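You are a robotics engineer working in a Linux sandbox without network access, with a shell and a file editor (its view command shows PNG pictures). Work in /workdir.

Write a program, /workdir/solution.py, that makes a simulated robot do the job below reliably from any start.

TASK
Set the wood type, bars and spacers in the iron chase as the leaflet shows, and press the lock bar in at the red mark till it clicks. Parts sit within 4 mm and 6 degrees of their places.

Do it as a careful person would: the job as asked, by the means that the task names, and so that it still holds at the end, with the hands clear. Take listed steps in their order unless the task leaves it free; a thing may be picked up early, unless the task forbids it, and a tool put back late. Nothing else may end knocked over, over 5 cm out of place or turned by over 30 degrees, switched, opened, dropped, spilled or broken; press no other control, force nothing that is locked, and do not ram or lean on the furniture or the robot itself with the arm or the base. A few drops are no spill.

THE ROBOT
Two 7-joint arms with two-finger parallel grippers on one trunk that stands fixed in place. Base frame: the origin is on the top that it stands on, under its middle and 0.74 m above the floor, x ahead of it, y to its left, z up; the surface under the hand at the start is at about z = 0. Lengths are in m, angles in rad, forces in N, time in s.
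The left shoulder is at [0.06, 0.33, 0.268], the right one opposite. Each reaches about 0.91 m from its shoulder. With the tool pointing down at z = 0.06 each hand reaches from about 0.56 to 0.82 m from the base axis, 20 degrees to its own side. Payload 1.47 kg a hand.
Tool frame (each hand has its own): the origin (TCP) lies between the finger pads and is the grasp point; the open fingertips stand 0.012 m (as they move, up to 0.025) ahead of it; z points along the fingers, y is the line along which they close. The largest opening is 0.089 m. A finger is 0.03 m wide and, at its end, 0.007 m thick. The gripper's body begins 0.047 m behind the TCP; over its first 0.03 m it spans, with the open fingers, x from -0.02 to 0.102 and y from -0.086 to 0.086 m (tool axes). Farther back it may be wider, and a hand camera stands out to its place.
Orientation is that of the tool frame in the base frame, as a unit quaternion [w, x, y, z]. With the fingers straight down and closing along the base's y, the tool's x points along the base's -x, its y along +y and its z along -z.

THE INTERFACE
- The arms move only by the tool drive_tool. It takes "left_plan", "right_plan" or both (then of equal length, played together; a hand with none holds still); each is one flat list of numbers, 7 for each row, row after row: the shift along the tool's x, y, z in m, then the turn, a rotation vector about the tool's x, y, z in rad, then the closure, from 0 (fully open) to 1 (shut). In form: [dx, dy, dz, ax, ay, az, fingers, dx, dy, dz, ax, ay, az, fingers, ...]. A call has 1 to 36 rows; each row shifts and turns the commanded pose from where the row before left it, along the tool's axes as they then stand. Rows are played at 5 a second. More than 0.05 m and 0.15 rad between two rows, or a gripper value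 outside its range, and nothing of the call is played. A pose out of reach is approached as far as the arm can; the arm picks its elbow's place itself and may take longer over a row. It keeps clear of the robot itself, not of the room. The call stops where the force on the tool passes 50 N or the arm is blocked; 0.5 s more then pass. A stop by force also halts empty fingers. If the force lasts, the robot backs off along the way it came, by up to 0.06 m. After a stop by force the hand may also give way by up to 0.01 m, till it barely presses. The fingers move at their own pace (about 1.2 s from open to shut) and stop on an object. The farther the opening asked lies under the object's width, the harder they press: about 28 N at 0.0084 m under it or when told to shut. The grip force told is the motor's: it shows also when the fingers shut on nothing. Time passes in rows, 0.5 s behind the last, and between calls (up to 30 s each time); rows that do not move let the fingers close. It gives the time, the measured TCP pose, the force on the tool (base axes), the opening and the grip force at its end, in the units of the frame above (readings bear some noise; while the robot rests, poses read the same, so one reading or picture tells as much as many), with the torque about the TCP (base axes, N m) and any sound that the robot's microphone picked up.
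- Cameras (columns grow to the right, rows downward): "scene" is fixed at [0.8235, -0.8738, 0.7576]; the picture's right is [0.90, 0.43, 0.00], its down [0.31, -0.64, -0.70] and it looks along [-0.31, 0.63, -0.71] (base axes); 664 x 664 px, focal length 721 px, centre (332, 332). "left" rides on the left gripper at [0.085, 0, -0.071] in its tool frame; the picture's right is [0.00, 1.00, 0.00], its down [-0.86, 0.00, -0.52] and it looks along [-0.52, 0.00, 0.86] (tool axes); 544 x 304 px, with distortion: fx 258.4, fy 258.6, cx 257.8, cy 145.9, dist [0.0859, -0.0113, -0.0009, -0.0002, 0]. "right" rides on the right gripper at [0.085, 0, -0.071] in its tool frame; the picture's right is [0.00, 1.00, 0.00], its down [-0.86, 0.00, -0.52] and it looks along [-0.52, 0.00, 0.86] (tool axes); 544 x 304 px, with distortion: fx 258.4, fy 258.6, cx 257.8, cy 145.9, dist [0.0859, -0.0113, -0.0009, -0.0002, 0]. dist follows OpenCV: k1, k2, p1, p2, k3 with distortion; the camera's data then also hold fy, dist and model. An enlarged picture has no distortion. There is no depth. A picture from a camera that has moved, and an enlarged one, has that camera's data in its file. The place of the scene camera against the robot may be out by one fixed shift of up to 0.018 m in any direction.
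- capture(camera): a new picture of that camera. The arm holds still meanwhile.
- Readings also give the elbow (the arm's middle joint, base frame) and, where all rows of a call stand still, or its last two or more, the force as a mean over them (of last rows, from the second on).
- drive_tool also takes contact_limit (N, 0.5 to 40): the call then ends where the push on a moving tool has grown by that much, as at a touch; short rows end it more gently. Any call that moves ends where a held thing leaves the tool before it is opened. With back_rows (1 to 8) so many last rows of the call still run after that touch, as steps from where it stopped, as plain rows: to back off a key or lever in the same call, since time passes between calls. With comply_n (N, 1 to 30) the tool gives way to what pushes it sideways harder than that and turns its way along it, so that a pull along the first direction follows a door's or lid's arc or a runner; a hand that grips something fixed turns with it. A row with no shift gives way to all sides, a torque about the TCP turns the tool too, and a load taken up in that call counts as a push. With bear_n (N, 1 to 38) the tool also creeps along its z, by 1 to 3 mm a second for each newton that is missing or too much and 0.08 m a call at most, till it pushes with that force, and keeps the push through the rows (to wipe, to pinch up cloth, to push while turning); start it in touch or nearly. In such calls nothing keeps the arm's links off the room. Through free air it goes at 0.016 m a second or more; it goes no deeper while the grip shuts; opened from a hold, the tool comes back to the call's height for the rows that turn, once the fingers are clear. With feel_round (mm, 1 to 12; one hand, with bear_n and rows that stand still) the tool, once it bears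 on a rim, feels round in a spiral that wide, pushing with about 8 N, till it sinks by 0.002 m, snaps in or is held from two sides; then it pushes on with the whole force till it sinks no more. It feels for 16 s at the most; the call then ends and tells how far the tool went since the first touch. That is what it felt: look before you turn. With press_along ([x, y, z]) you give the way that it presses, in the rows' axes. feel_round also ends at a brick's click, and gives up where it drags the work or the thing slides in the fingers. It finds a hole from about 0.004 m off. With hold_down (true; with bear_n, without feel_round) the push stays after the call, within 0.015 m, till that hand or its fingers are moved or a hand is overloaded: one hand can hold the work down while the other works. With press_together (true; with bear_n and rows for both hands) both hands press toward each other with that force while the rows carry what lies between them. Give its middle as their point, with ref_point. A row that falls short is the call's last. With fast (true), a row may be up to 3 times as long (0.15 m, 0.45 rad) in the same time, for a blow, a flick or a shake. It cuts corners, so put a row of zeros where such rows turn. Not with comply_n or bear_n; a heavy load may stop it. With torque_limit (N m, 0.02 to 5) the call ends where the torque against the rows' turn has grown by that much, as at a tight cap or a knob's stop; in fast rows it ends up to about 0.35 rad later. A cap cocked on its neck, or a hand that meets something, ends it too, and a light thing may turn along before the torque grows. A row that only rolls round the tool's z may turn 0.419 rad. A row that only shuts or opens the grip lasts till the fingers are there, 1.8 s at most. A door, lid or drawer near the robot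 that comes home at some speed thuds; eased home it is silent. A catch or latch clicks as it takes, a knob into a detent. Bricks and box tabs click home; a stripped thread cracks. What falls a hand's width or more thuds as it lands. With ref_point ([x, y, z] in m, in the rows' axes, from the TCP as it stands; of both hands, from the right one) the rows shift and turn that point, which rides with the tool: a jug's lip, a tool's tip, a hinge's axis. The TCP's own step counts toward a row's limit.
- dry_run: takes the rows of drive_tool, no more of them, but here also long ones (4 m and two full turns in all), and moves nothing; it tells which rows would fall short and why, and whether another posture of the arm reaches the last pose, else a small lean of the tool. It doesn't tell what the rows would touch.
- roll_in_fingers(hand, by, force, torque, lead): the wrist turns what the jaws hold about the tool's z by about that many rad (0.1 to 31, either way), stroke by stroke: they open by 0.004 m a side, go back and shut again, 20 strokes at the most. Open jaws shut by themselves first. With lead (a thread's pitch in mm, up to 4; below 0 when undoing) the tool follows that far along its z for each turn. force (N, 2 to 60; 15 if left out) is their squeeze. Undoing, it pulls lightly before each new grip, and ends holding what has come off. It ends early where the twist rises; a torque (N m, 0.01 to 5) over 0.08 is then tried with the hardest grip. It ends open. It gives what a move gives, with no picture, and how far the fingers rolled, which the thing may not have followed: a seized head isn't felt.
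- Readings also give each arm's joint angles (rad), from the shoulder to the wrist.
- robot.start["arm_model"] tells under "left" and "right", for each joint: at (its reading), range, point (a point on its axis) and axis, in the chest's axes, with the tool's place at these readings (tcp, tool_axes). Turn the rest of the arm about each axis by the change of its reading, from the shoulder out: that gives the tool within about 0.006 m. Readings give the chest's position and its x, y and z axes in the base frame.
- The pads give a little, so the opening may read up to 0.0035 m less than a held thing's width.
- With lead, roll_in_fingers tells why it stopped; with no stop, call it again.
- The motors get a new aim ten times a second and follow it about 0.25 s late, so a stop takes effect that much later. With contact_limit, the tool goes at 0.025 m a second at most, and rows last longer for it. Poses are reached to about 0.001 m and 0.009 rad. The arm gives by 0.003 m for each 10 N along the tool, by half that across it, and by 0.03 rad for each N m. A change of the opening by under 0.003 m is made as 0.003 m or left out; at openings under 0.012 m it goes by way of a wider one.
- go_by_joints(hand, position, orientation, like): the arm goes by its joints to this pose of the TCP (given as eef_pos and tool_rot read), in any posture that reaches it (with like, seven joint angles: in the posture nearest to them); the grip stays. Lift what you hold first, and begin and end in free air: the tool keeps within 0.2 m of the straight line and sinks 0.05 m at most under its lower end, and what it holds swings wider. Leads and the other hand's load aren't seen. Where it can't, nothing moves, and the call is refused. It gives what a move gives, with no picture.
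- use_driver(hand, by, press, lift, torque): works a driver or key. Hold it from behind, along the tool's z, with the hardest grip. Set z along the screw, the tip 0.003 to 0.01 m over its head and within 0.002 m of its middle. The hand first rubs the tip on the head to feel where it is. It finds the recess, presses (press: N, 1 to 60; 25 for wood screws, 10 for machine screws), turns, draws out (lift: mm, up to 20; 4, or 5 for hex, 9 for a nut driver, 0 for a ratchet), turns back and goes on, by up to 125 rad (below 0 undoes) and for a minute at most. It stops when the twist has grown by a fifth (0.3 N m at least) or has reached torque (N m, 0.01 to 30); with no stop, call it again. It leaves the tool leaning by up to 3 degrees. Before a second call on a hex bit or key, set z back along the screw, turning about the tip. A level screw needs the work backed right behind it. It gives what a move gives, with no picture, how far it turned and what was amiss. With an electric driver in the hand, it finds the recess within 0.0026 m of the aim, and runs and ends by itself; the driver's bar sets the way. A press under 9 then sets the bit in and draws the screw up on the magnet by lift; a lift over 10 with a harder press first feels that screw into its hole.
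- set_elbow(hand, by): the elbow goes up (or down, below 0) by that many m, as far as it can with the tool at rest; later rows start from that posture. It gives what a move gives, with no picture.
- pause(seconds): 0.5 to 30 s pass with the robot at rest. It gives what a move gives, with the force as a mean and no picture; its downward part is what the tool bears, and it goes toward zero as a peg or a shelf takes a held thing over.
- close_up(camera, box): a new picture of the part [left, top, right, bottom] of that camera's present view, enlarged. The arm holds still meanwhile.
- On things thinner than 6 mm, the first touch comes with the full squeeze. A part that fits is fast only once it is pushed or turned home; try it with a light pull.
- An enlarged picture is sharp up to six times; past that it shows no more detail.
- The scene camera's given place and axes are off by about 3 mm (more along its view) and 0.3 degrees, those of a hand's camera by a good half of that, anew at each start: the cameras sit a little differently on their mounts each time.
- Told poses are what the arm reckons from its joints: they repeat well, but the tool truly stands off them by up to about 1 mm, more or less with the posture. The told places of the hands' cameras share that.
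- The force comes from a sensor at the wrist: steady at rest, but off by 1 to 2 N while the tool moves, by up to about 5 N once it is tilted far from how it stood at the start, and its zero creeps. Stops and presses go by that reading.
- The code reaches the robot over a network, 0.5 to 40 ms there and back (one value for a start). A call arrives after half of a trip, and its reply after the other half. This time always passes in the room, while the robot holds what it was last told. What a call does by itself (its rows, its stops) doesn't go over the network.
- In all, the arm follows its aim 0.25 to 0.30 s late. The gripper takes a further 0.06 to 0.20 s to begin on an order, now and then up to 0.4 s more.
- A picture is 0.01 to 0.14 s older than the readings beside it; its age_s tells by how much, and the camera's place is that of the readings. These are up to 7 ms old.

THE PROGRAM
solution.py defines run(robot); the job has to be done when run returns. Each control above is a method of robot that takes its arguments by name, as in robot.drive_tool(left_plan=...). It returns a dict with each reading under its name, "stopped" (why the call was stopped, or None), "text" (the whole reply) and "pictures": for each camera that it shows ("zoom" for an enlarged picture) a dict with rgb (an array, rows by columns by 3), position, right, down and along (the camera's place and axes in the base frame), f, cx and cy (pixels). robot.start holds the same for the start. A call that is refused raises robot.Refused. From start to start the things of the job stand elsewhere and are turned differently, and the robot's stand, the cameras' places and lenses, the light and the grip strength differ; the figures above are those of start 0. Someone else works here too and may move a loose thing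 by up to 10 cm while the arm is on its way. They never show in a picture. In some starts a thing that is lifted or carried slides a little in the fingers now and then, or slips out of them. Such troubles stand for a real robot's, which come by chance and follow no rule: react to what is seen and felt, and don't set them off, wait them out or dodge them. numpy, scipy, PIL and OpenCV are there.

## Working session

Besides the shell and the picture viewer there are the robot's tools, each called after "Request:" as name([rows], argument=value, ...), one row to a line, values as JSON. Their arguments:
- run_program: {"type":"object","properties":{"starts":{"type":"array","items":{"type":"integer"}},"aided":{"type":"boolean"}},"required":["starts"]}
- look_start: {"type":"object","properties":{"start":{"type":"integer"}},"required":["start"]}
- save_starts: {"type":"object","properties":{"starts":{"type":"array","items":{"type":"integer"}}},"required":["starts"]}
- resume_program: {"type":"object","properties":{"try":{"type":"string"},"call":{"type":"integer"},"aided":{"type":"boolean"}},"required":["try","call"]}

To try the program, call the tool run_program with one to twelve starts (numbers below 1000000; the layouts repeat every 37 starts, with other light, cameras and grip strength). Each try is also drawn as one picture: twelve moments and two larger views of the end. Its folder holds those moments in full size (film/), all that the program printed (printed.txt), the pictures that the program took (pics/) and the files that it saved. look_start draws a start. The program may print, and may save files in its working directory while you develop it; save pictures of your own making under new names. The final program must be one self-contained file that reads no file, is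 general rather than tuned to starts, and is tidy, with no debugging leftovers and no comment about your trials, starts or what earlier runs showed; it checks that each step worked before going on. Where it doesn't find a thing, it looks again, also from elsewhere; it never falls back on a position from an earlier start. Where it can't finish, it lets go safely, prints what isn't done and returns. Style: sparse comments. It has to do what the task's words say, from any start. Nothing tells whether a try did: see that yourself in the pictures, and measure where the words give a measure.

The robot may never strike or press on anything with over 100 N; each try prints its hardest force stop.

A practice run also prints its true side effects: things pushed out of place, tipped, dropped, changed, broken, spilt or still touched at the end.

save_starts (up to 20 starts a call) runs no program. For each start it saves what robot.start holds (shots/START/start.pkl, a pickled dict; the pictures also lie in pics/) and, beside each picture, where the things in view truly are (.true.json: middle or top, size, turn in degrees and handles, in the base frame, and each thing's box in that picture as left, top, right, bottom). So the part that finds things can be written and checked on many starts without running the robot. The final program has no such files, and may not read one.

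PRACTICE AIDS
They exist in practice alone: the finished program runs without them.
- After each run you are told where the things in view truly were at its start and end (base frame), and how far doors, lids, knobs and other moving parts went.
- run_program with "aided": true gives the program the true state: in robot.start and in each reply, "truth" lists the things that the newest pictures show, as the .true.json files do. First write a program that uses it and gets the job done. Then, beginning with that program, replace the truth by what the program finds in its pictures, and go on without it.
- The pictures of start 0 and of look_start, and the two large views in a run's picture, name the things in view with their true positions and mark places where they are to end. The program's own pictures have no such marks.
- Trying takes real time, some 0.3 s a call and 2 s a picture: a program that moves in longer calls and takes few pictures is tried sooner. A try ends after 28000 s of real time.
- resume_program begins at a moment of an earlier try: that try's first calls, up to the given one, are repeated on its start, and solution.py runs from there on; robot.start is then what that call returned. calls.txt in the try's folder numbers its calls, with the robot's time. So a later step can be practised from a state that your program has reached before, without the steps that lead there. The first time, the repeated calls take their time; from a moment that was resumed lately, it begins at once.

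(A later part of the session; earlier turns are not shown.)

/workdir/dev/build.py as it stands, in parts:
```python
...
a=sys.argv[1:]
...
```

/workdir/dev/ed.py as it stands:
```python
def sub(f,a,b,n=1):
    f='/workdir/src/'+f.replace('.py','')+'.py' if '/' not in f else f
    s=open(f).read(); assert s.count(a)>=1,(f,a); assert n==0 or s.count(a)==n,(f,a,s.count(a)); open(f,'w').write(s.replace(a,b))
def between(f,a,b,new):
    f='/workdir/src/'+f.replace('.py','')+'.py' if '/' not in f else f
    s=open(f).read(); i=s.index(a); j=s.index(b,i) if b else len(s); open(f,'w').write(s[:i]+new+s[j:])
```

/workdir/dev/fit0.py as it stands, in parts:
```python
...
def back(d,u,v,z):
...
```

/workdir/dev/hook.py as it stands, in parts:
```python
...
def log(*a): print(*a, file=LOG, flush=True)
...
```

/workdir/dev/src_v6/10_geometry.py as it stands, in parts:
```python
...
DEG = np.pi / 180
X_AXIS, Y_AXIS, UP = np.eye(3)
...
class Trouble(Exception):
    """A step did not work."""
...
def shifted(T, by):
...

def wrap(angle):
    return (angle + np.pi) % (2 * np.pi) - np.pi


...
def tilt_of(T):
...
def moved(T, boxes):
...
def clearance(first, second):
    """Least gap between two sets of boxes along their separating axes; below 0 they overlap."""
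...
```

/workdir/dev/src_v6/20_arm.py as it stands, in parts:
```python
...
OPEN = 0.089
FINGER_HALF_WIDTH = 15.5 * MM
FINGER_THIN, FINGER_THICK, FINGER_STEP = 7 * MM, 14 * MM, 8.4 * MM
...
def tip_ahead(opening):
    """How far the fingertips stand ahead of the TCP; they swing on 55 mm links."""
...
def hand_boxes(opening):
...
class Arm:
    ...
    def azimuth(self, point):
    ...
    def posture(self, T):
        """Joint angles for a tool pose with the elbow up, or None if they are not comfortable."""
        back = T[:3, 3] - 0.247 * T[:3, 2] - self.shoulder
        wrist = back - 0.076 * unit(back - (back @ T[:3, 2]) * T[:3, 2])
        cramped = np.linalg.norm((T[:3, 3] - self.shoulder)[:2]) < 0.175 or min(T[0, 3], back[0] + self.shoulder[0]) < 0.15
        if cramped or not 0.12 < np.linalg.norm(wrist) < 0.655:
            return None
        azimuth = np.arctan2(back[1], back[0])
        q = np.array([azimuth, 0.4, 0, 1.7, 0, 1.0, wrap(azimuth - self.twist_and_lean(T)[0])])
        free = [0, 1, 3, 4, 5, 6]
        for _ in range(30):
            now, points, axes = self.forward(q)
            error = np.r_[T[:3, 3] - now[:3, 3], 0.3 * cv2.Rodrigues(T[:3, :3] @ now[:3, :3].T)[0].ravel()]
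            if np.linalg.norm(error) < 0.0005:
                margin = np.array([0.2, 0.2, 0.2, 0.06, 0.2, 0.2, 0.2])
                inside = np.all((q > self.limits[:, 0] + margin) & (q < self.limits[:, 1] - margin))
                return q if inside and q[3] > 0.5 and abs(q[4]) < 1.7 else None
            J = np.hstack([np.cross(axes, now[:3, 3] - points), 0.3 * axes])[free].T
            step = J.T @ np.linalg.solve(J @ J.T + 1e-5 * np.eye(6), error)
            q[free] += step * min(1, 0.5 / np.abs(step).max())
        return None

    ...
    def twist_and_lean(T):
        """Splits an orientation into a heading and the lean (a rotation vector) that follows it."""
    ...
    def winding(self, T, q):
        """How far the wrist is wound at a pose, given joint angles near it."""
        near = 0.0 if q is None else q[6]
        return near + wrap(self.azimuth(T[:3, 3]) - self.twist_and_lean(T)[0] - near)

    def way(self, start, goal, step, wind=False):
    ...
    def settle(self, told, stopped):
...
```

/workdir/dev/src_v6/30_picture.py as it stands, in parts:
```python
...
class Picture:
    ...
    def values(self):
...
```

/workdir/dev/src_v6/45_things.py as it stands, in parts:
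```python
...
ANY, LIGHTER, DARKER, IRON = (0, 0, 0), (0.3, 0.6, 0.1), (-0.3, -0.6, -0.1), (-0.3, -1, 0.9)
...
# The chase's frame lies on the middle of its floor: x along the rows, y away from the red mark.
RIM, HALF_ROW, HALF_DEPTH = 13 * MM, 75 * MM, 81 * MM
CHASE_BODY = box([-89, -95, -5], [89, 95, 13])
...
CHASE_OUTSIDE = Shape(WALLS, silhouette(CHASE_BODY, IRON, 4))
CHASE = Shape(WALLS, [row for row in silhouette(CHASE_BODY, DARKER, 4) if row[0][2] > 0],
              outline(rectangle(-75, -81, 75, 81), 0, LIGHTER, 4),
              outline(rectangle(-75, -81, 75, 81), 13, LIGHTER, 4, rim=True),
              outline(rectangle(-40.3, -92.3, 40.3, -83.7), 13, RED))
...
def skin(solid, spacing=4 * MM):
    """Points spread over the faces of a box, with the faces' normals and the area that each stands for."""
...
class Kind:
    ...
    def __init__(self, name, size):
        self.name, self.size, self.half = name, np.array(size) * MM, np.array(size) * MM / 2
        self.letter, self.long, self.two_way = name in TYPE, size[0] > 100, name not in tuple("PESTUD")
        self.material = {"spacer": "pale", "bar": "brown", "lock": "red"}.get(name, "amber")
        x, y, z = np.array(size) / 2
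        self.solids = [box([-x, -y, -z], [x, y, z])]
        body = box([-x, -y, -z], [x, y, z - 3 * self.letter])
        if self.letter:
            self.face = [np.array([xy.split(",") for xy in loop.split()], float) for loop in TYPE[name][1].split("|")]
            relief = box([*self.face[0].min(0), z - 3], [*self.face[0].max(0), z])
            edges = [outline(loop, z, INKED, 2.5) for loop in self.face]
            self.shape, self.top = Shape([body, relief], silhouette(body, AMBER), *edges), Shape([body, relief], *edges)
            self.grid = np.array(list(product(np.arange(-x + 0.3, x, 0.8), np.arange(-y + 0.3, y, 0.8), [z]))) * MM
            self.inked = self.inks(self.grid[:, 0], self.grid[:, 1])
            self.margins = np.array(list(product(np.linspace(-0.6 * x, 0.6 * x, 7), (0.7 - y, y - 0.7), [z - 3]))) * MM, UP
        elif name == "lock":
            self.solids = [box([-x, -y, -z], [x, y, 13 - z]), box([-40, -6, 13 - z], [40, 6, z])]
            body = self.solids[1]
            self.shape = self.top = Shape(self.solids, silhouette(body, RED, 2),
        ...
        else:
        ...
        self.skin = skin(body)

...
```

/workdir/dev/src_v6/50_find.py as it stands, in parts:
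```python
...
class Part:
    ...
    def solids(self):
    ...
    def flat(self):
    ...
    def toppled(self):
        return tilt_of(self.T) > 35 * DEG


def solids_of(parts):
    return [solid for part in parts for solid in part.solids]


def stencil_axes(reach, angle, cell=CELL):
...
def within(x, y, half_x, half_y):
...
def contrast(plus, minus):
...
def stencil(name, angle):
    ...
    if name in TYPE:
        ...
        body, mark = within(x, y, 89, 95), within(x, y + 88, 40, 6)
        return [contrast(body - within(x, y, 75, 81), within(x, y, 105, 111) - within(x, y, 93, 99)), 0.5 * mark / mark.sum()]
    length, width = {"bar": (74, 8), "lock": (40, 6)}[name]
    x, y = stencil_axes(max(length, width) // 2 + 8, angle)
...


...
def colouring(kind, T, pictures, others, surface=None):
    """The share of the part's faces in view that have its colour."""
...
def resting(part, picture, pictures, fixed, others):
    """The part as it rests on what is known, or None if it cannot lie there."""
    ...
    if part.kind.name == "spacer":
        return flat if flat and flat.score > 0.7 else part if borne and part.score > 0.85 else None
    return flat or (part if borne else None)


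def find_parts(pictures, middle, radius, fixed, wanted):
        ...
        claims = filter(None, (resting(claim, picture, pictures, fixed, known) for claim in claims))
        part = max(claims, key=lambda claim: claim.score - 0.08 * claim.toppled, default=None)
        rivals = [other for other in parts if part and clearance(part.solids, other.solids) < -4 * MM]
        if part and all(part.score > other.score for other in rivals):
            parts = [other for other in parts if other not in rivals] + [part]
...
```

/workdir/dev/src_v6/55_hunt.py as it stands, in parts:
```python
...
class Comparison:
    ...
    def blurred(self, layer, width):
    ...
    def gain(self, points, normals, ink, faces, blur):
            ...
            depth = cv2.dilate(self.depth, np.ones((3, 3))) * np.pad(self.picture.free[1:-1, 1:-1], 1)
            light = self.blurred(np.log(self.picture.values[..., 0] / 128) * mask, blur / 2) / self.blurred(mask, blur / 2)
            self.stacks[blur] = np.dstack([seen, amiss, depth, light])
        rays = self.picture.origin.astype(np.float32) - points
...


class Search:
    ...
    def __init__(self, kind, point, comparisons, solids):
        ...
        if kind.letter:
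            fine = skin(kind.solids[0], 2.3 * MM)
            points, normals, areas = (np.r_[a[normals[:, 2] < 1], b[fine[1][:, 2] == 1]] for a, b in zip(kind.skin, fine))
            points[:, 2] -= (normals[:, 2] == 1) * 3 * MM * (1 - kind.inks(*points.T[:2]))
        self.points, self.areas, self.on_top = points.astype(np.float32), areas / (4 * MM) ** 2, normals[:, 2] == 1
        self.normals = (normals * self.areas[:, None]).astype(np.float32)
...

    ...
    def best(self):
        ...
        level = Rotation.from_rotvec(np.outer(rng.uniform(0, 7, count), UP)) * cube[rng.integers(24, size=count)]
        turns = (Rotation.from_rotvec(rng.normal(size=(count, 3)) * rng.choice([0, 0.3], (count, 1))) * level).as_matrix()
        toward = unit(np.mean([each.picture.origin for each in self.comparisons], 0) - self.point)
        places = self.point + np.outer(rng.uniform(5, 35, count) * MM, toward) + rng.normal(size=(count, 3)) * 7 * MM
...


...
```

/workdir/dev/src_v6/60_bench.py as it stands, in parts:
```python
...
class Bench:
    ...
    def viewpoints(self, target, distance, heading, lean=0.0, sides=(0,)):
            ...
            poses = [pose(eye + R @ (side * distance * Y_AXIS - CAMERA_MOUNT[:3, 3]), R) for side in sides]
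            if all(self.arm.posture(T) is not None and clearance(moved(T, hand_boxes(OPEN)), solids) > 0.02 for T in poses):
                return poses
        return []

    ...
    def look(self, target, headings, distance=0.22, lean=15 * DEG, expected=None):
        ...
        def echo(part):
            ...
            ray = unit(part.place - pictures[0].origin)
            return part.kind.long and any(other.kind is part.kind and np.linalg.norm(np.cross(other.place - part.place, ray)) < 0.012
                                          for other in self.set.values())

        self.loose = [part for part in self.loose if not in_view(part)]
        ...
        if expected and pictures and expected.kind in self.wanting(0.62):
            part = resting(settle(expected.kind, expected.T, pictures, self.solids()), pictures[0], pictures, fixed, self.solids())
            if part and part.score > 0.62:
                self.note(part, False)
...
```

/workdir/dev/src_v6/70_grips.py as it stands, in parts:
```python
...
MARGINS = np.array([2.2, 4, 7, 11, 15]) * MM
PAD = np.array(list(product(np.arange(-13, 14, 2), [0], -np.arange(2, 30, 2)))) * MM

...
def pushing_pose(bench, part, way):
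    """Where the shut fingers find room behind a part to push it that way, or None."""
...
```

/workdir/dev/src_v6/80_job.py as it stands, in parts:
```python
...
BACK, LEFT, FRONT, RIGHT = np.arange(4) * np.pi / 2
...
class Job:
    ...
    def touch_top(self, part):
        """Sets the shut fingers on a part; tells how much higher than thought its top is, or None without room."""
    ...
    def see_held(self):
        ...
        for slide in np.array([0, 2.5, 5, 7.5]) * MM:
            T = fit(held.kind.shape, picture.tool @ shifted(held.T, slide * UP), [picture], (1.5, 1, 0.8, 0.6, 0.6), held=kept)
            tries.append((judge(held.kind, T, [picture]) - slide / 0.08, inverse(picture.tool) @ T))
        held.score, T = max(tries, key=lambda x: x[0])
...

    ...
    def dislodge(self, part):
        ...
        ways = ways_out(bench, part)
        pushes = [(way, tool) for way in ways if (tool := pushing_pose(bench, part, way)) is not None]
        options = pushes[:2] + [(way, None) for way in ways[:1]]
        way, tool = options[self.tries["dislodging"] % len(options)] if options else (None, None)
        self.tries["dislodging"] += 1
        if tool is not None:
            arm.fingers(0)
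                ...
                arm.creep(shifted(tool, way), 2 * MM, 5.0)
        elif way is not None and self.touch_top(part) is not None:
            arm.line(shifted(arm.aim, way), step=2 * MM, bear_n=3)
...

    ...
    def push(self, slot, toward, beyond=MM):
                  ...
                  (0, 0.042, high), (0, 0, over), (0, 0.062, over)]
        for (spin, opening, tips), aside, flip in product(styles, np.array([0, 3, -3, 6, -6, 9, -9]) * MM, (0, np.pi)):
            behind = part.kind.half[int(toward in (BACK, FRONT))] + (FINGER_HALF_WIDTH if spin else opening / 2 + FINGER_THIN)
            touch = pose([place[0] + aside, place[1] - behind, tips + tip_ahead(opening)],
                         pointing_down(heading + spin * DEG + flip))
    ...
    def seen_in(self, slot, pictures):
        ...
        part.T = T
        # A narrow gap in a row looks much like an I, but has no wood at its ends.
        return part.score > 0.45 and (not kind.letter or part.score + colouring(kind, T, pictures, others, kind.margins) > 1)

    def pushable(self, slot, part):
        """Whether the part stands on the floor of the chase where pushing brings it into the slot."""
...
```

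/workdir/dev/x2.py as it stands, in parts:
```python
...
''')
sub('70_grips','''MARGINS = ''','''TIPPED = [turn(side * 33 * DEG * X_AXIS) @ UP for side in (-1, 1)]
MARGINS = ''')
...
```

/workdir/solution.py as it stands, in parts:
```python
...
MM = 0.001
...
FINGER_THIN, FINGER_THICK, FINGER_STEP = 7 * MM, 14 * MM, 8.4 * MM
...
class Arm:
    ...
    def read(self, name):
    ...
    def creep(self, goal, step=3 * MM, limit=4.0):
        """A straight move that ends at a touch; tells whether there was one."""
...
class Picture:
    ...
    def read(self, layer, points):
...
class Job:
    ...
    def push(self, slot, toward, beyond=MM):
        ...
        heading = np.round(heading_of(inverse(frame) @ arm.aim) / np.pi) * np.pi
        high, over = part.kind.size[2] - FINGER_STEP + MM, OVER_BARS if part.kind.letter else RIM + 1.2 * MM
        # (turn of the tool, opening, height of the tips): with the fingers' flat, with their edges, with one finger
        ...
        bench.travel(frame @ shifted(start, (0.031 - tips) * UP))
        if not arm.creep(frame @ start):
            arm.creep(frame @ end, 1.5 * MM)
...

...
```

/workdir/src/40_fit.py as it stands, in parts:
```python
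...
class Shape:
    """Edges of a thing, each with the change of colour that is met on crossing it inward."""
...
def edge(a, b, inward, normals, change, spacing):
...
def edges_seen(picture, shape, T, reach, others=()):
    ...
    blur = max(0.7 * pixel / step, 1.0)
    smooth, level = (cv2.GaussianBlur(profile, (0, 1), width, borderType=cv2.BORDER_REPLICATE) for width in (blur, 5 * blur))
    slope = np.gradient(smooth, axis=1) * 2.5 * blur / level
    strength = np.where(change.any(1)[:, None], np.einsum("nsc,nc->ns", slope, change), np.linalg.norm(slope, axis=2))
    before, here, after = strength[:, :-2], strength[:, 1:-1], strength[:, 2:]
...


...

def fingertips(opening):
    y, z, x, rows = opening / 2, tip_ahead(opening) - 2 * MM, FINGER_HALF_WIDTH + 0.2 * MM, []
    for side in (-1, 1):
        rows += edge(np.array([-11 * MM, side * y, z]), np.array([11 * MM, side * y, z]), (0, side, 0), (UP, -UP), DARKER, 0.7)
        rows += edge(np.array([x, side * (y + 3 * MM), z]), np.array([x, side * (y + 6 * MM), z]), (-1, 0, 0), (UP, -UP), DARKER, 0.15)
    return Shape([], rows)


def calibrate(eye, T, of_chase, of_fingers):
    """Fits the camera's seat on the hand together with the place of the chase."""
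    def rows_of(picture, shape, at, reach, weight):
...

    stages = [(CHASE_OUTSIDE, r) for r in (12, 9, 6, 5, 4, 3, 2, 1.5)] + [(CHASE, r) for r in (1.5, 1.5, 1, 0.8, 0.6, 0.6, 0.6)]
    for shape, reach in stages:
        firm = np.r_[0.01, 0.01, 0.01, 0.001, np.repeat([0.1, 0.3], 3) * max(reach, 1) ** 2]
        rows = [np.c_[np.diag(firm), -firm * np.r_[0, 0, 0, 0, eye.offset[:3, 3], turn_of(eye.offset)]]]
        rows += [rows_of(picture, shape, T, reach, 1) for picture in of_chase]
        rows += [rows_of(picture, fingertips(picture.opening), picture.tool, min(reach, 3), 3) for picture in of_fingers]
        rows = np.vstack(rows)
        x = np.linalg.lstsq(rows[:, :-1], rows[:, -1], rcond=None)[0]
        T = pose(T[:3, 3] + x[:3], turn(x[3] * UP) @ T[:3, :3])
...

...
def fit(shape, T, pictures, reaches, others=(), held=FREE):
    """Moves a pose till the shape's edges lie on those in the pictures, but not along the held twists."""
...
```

```bash
cd /workdir/dev; cp src_v6/40_fit.py ../src/40_fit.py
python3 - <<'E'
from ed import *
sub('50_find','''        return flat if flat and flat.score > 0.7 else part if borne and part.score > 0.85 else None
''','''        leaning = borne and abs(part.T[2, 1]) < 0.9
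        return flat if flat and flat.score > 0.7 else part if leaning and part.score > 0.85 else None
''')
sub('50_find','''        return tilt_of(self.T) > 35 * DEG
''','''        return tilt_of(self.T) > 35 * DEG

    @property
    def credit(self):
        """The score, less for poses that are seldom met: on a side, and more so on end."""
        return self.score - 0.08 * self.toppled - 0.12 * (abs(self.T[2, 1]) > 0.9)
''')
sub('50_find','key=lambda claim: claim.score - 0.08 * claim.toppled, default=None)','key=lambda claim: claim.credit, default=None)')
sub('50_find','all(part.score > other.score for other in rivals)','all(part.credit > other.credit for other in rivals)')
E
time OMP_NUM_THREADS=1 python3 s4.py 028 029 031
```

```text
028_start39 good 6 min 0.81 mean 0.83: 329 ok d1 t90/90 0.84; 349 ok d1 t90/90 0.83; 365 ok d1 t90/90 0.82; 412 MISS t90; 428 ok d1 t90/90 0.81
028_start42 good 7 min 0.77 mean 0.83: 
028_start45 good 5 min 0.76 mean 0.81: 
028_start48 good 2 min 0.81 mean 0.83: 
028_start50 good 9 min 0.78 mean 0.85: 89 MISS t22; 101 MISS t22
028_start53 good 5 min 0.77 mean 0.83: 73 GHOST t90 0.74; 375 MISS t0
029_start37 good 9 min 0.83 mean 0.87: 
029_start39 good 8 min 0.78 mean 0.82: 
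029_start54 good 8 min 0.84 mean 0.89: 
029_start55 good 10 min 0.80 mean 0.86: 
031_start38 good 7 min 0.73 mean 0.79: 358 MISS t0
031_start40 good 7 min 0.83 mean 0.88: 460 ok d1 t17/160 0.86; 506 ok d1 t21/160 0.89
031_start44 good 19 min 0.80 mean 0.86: 396 MISS t33; 408 MISS t33; 450 ok d1 t90/90 0.80; 463 ok d1 t90/90 0.80; 483 GHOST t90 0.70
031_start47 good 16 min 0.72 mean 0.81: 81 GHOST t90 0.75; 699 MISS t0; 790 MISS t0; 820 MISS t0; 848 MISS t0
031_start51 good 9 min 0.76 mean 0.81: 
031_start52 good 9 min 0.77 mean 0.82: 
real	2m14.999s
user	4m14.677s
sys	0m1.412s
```

```bash
cd /workdir/runs; show(){ echo "== $1"; awk -v a=$2 -v b=$3 '{ if (match($0,/#[0-9]+/)) { n=substr($0,RSTART+1,RLENGTH-1)+0; if (n>=a && n<=b) print } }' $1/log.txt | grep -v round | cut -c1-250; }; show 031_start47 715 885; cd ../dev; OMP_NUM_THREADS=1 python3 q4.py 031_start47 776 782
```

```text
== 031_start47
   #720 inspect 5/7 ba(-0.5,0.6,-0.1|0.91) sp(-0.4,0.8,0.1|0.68) P(-0.7,0.4,-0.0|0.94) O(-1.0,0.5,-0.3|0.92) sp(-1.1,0.8,-0.1|0.97) TRUE-EST [-0.2  0.4  0.5] yaw 0 tilt 180 STRAY N(-40,44,12 t0 0.07) E(-12,41,12 t0 0.40)
#720 recovered
#728 t=1576 SLOT 2 bar(3,-3,16 t5 0.80) loose 11 TRUE-EST [ 0.  -0.7 -1. ] yaw 0 tilt 5
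   #734 picked bar open 25 width 16.0 read 16.0 lean 1 TRUE-EST [-0.2 -0.7 -0.8] yaw 0 tilt 5
      #736 drive cont=3.0 row 11 touch  [-0.2, -0.9, 0.2]
   #738 released [ 150.2 -244.5   -4.5] [ -0.2  -0.2 179.9]
   #738 staged [ 150.  -245.    -5.5] [  0.   0. 180.]
#742 t=1609 SLOT 2 N(-25,-50,12 t0 0.72) loose 11 TRUE-EST [-0.2  0.7  0.5] yaw 1 tilt 0
   #748 picked N open 71 width 45.0 read 44.8 lean 0 TRUE-EST [0.2 0.8 0.5] yaw 1 tilt 0
      #750 drive cont=3.0 row 12 touch  [0.0, -0.6, 0.8]
   #752 released [ 250.3 -184.7   -1.5] [  -0.    -0.3 -135.1]
   #752 staged [ 250.  -185.    -2.5] [  -0.   -0. -135.]
#756 t=1636 SLOT 2 E(-0,-54,12 t0 0.81) loose 11 TRUE-EST [-0.   0.1  0.5] yaw 0 tilt 0
   #762 picked E open 49 width 23.2 read 23.2 lean 0 TRUE-EST [0.  1.  0.5] yaw 0 tilt 0
      #764 drive cont=3.0 row 13 touch  [0.0, -0.8, 0.3]
   #766 released [ 149.7 -184.7   -2.6] [ -0.   -0.1 -89.9]
   #766 staged [ 150.  -185.    -2.5] [ -0.  -0. -90.]
#770 t=1664 SLOT 2 N(250,-185,-2 t0 0.79) loose 11 TRUE-EST [0.6 0.1 0.6] yaw 0 tilt 0
   #776 picked N open 63 width 45.0 read 44.8 lean 0 TRUE-EST [0.9 0.3 0.6] yaw -0 tilt 0
   #778 held [0. 0. 0.] [0. 0. 0.] 0.74 TRUE-EST [0.1 0.8 0.2] yaw -0 tilt 0
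      #780 drive cont=4.0 row 8 touch  [-0.6, -0.9, 0.8]
      #781 drive cont=6.0 row 4 touch  [-0.6, -1.1, 1.1]
   #781 lower TROUBLE the N met something in the chase
      #784 drive cont=3.0 row 12 touch  [0.1, -1.3, 0.4]
   #786 released [ 250.7 -185.1   -2.2] [-0.1  0.3 45.2]
   #786 staged [ 250.  -185.    -2.5] [ 0.  0. 45.]
      #792 go_by    [-0.2, -1.1, 0.1]
   #795 inspect 5/5 sp(-1.2,0.7,-0.1|0.95) TRUE-EST [-0.1  0.5  0.5] yaw 0 tilt 180 
#795 recovered
      #797 go_by    [-0.1, -0.9, -0.3]
#800 t=1714 SLOT 2 N(251,-185,-2 t0 0.76) loose 11 TRUE-EST [0.2 0.2 0.6] yaw -0 tilt 0
   #806 picked N open 63 width 45.0 read 44.8 lean 0 TRUE-EST [0.6 0.3 0.6] yaw -0 tilt 0
   #808 held [0. 0. 0.] [0. 0. 0.] 0.75 TRUE-EST [0.6 0.7 0.4] yaw -0 tilt 0
      #810 drive cont=4.0 row 7 touch  [-0.5, -0.9, 0.5]
      #811 drive cont=6.0 row 3 touch  [-0.7, -1.2, 1.0]
   #811 lower TROUBLE the N met something in the chase
      #814 drive cont=3.0 row 12 touch  [-0.5, -1.5, 0.5]
   #816 released [ 250.2 -185.4   -2.5] [ 0.  -0.  45.1]
   #816 staged [ 250.  -185.    -2.5] [ 0.  0. 45.]
   #820 hunt I 3.4s I(-281,17,2 t90 0.71) TRUE-EST [ 6.8 -0.7  5.1] yaw -30 tilt 0
   #824 inspect 5/5 sp(-1.1,0.8,-0.0|0.97) TRUE-EST [-0.1  0.6  0.5] yaw 0 tilt 180 
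#824 recovered
#828 t=1760 SLOT 2 N(250,-185,-2 t0 0.78) loose 11 TRUE-EST [0.1 1.1 0.6] yaw -0 tilt 0
   #834 picked N open 63 width 45.0 read 44.8 lean 0 TRUE-EST [0.3 1.  0.6] yaw -0 tilt 0
   #836 held [0. 0. 0.] [0. 0. 0.] 0.74 TRUE-EST [0.6 0.1 0.7] yaw -0 tilt 0
      #838 drive cont=4.0 row 7 touch  [-0.5, -1.9, 1.5]
      #839 drive cont=6.0 row 3 touch  [-0.8, -1.3, 1.1]
   #839 lower TROUBLE the N met something in the chase
      #842 drive cont=3.0 row 13 touch  [-0.5, -1.4, 0.3]
   #844 released [ 250.3 -185.9   -2.9] [ 0.  -0.1 44.8]
   #844 staged [ 250.  -185.    -2.5] [ 0.  0. 45.]
   #852 inspect 5/5 sp(2.9,0.9,0.3|0.73) sp(-1.1,0.8,-0.1|0.95) TRUE-EST [-0.3  0.4  0.5] yaw 0 tilt 180 
#852 recovered
      #855 drive cont=4.0 row 8 touch  [-0.4, -1.0, 0.8]
   #856 pushed 1 left [2.9 0.9] opening 0
   #860 inspect 5/5 sp(5.2,0.8,0.8|0.70) sp(-0.9,0.9,-0.3|0.98) TRUE-EST [-0.4  0.2  0.5] yaw 0 tilt 180 
      #864 drive cont=4.0 row 8 touch  [-0.2, -1.1, 0.1]
   #865 pushed 1 left [5.2 0.8] opening 0
   #870 inspect 5/5 sp(6.1,0.8,0.1|0.93) sp(-1.0,0.9,-0.3|0.97) TRUE-EST [-0.3  0.   0.5] yaw 0 tilt 180 
   #877 pushed 1 left [-0.4  0.8] opening 0
   #881 inspect 5/5 sp(-1.1,0.8,-0.1|0.94) TRUE-EST [-0.2  0.3  0.5] yaw 0 tilt 180 
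#885 t=1875 SLOT 2 N(250,-186,-2 t0 0.79) loose 11 TRUE-EST [-0.1  0.3  0.6] yaw 0 tilt 0
776 rows 4 tip [ 252.1 -182.6   26.6] head 45 open 44.8  [ 0.6 -0.7 -0.2] [0.11 0.08 0.01]
777 rows 15 tip [-32.7  28.   41.5] head -0 open 44.8  [ 0.1 -1.  -0.3] [0.15 0.02 0.02]
778 close_up
779 rows 1 tip [-32.3  30.5  37.8] head 0 open 44.8  [ 0.1 -0.6 -0.1] [0.1  0.   0.02]
780 rows 13 tip [-31.5  29.9  28.2] head 0 open 44.8 stopped in row 8 (right hand): the force on the tool changed by as muc [ 0.2 -1.1  0.8] [0.11 0.07 0.02]
781 rows 9 tip [-31.5  30.1  28.2] head 0 open 44.8 stopped in row 4 (right hand): the force on the tool changed by as muc [ 0.4 -1.2  1.1] [0.09 0.11 0.03]
782 rows 3 tip [-32.4  30.1  58.2] head 0 open 44.8  [ 0.4 -0.8 -0.2] [0.12 0.04 0.01]
```

```bash
cd /workdir/dev; python3 - <<'E'
from ed import *
sub('80_job','part.kind.size[2] - FINGER_STEP + MM,','part.kind.size[2] - FINGER_STEP + 1.6 * MM,')
sub('80_job','if not arm.creep(frame @ start):','if not arm.creep(frame @ start, 2 * MM):')
E
python3 build.py final; awk 'length>120 {print FILENAME":"FNR": "length}' ../src/*.py; python3 -m pyflakes ../solution.py 2>&1 | head; python3 - <<'E'
import re,ast
s=open('/workdir/solution.py').read(); t=ast.parse(s)
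names=set()
for n in ast.walk(t):
    if isinstance(n,(ast.FunctionDef,ast.ClassDef)): names.add(n.name)
    if isinstance(n,ast.Name) and isinstance(n.ctx,ast.Store): names.add(n.id)
    if isinstance(n,ast.Attribute) and isinstance(n.ctx,ast.Store): names.add(n.attr)
    if isinstance(n,ast.arg): names.add(n.arg)
print([n for n in names if len(re.findall(r'\b%s\b'%n,s))<2])
E
```

```text
1938 lines
../src/20_arm.py:66: 123
../src/40_fit.py:61: 125
../src/40_fit.py:79: 127
../src/40_fit.py:80: 135
../src/40_fit.py:92: 128
../src/40_fit.py:97: 121
../src/45_things.py:71: 123
../src/50_find.py:69: 126
../src/55_hunt.py:40: 123
../src/55_hunt.py:59: 122
../src/55_hunt.py:85: 122
../src/60_bench.py:93: 124
../src/60_bench.py:216: 133
../src/60_bench.py:225: 131
../src/80_job.py:213: 127
../src/80_job.py:390: 126
../src/80_job.py:449: 125
python3.13: No module named pyflakes
['run', 'HALF_ROW']
```

```bash
cd /workdir/dev; python3 - <<'E'
from ed import *
sub('20_arm','''        cramped = np.linalg.norm((T[:3, 3] - self.shoulder)[:2]) < 0.175 or min(T[0, 3], back[0] + self.shoulder[0]) < 0.15
        if cramped or not 0.12 < np.linalg.norm(wrist) < 0.655:
''','''        out, ahead = np.linalg.norm((T[:3, 3] - self.shoulder)[:2]), min(T[0, 3], back[0] + self.shoulder[0])
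        if out < 0.175 or ahead < 0.15 or not 0.12 < np.linalg.norm(wrist) < 0.655:
''')
sub('20_arm','''        near = 0.0 if q is None else q[6]
        return near + wrap(self.azimuth(T[:3, 3]) - self.twist_and_lean(T)[0] - near)
''','''        roughly = 0.0 if q is None else q[6]
        return roughly + wrap(self.azimuth(T[:3, 3]) - self.twist_and_lean(T)[0] - roughly)
''')
sub('40_fit','''    smooth, level = (cv2.GaussianBlur(profile, (0, 1), width, borderType=cv2.BORDER_REPLICATE) for width in (blur, 5 * blur))
''','''    smooth, level = (cv2.GaussianBlur(profile, (0, 1), width, borderType=cv2.BORDER_REPLICATE)
                     for width in (blur, 5 * blur))
''')
between('40_fit','def fingertips(opening):','def calibrate','''def fingertips(opening):
    y, z, x, rows = opening / 2, tip_ahead(opening) - 2 * MM, FINGER_HALF_WIDTH + 0.2 * MM, []
    for side in (-1, 1):
        inner = np.array([[-11 * MM, side * y, z], [11 * MM, side * y, z]])
        end = np.array([[x, side * (y + 3 * MM), z], [x, side * (y + 6 * MM), z]])
        rows += edge(*inner, side * Y_AXIS, (UP, -UP), DARKER, 0.7) + edge(*end, -X_AXIS, (UP, -UP), DARKER, 0.15)
    return Shape([], rows)


''')
sub('40_fit','''    stages = [(CHASE_OUTSIDE, r) for r in (12, 9, 6, 5, 4, 3, 2, 1.5)] + [(CHASE, r) for r in (1.5, 1.5, 1, 0.8, 0.6, 0.6, 0.6)]
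    for shape, reach in stages:
''','''    coarse = [(CHASE_OUTSIDE, reach) for reach in (12, 9, 6, 5, 4, 3, 2, 1.5)]
    fine = [(CHASE, reach) for reach in (1.5, 1.5, 1, 0.8, 0.6, 0.6, 0.6)]
    for shape, reach in coarse + fine:
''')
sub('40_fit','''        rows += [rows_of(picture, fingertips(picture.opening), picture.tool, min(reach, 3), 3) for picture in of_fingers]
''','''        rows += [rows_of(picture, fingertips(picture.opening), picture.tool, min(reach, 3), 3)
                 for picture in of_fingers]
''')
sub('45_things','RIM, HALF_ROW, HALF_DEPTH = 13 * MM, 75 * MM, 81 * MM','RIM, HALF_DEPTH = 13 * MM, 81 * MM')
sub('45_things','''            self.margins = np.array(list(product(np.linspace(-0.6 * x, 0.6 * x, 7), (0.7 - y, y - 0.7), [z - 3]))) * MM, UP
''','''            self.margins = lattice(np.linspace(-0.6 * x, 0.6 * x, 7), (0.7 - y, y - 0.7), [z - 3]) * MM, UP
''')
sub('45_things','''np.array(list(product(np.arange(-x + 0.3, x, 0.8), np.arange(-y + 0.3, y, 0.8), [z]))) * MM''','''lattice(np.arange(-x + 0.3, x, 0.8), np.arange(-y + 0.3, y, 0.8), [z]) * MM''')
sub('70_grips','np.array(list(product(np.arange(-13, 14, 2), [0], -np.arange(2, 30, 2)))) * MM','lattice(np.arange(-13, 14, 2), [0], -np.arange(2, 30, 2)) * MM')
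sub('10_geometry','''def wrap(angle):''','''def lattice(*ticks):
    return np.array(list(product(*ticks)))


def wrap(angle):''')
sub('50_find','''        return [contrast(body - within(x, y, 75, 81), within(x, y, 105, 111) - within(x, y, 93, 99)), 0.5 * mark / mark.sum()]
''','''        frame, surround = body - within(x, y, 75, 81), within(x, y, 105, 111) - within(x, y, 93, 99)
        return [contrast(frame, surround), 0.5 * mark / mark.sum()]
''')
sub('55_hunt','''            light = self.blurred(np.log(self.picture.values[..., 0] / 128) * mask, blur / 2) / self.blurred(mask, blur / 2)
''','''            light = np.log(self.picture.values[..., 0] / 128)
            light = self.blurred(light * mask, blur / 2) / self.blurred(mask, blur / 2)
''')
sub('55_hunt','''            fine = skin(kind.solids[0], 2.3 * MM)
            points, normals, areas = (np.r_[a[normals[:, 2] < 1], b[fine[1][:, 2] == 1]] for a, b in zip(kind.skin, fine))
''','''            fine = skin(kind.solids[0], 2.3 * MM)
            sides, face = normals[:, 2] < 1, fine[1][:, 2] == 1
            points, normals, areas = (np.r_[a[sides], b[face]] for a, b in zip(kind.skin, fine))
''')
sub('55_hunt','''        turns = (Rotation.from_rotvec(rng.normal(size=(count, 3)) * rng.choice([0, 0.3], (count, 1))) * level).as_matrix()
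''','''        leans = Rotation.from_rotvec(rng.normal(size=(count, 3)) * rng.choice([0, 0.3], (count, 1)))
        turns = (leans * level).as_matrix()
''')
sub('60_bench','''            if all(self.arm.posture(T) is not None and clearance(moved(T, hand_boxes(OPEN)), solids) > 0.02 for T in poses):
''','''            if all(self.arm.posture(T) is not None and clearance(moved(T, hand_boxes(OPEN)), solids) > 0.02
                   for T in poses):
''')
sub('60_bench','''            return part.kind.long and any(other.kind is part.kind and np.linalg.norm(np.cross(other.place - part.place, ray)) < 0.012
                                          for other in self.set.values())
''','''            ways = [other.place - part.place for other in self.set.values() if other.kind is part.kind]
            return part.kind.long and any(np.linalg.norm(np.cross(way, ray)) < 0.012 for way in ways)
''')
sub('60_bench','''            part = resting(settle(expected.kind, expected.T, pictures, self.solids()), pictures[0], pictures, fixed, self.solids())
''','''            part = settle(expected.kind, expected.T, pictures, self.solids())
            part = resting(part, pictures[0], pictures, fixed, self.solids())
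''')
sub('80_job','''            T = fit(held.kind.shape, picture.tool @ shifted(held.T, slide * UP), [picture], (1.5, 1, 0.8, 0.6, 0.6), held=kept)
''','''            T = picture.tool @ shifted(held.T, slide * UP)
            T = fit(held.kind.shape, T, [picture], (1.5, 1, 0.8, 0.6, 0.6), held=kept)
''')
sub('80_job','''        for (spin, opening, tips), aside, flip in product(styles, np.array([0, 3, -3, 6, -6, 9, -9]) * MM, (0, np.pi)):
            behind = part.kind.half[int(toward in (BACK, FRONT))] + (FINGER_HALF_WIDTH if spin else opening / 2 + FINGER_THIN)
''','''        half = part.kind.half[int(toward in (BACK, FRONT))]
        for (spin, opening, tips), aside, flip in product(styles, np.array([0, 3, -3, 6, -6, 9, -9]) * MM, (0, np.pi)):
            behind = half + (FINGER_HALF_WIDTH if spin else opening / 2 + FINGER_THIN)
''')
sub('80_job','''        # A narrow gap in a row looks much like an I, but has no wood at its ends.
        return part.score > 0.45 and (not kind.letter or part.score + colouring(kind, T, pictures, others, kind.margins) > 1)
''','''        # A narrow gap in a row looks much like an I, but has no wood at its ends.
        wood = colouring(kind, T, pictures, others, kind.margins) if kind.letter else 1
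        return part.score > 0.45 and part.score + wood > 1
''')
sub('80_job','''        pushes = [(way, tool) for way in ways if (tool := pushing_pose(bench, part, way)) is not None]
        options = pushes[:2] + [(way, None) for way in ways[:1]]
        way, tool = options[self.tries["dislodging"] % len(options)] if options else (None, None)
        self.tries["dislodging"] += 1
        if tool is not None:''','''        if not ways:
            raise Trouble(f"the {part.kind.name} has no way out")
        pushes = [(way, tool) for way in ways if (tool := pushing_pose(bench, part, way)) is not None]
        options = pushes[:2] + [(ways[0], None)]
        way, tool = options[self.tries["dislodging"] % len(options)]
        self.tries["dislodging"] += 1
        if tool is not None:''')
sub('80_job','elif way is not None and self.touch_top(part) is not None:','elif self.touch_top(part) is not None:')
E
python3 build.py; awk 'length>120 {print FILENAME":"FNR": "length}' ../src/*.py
```

```text
2070 lines
```

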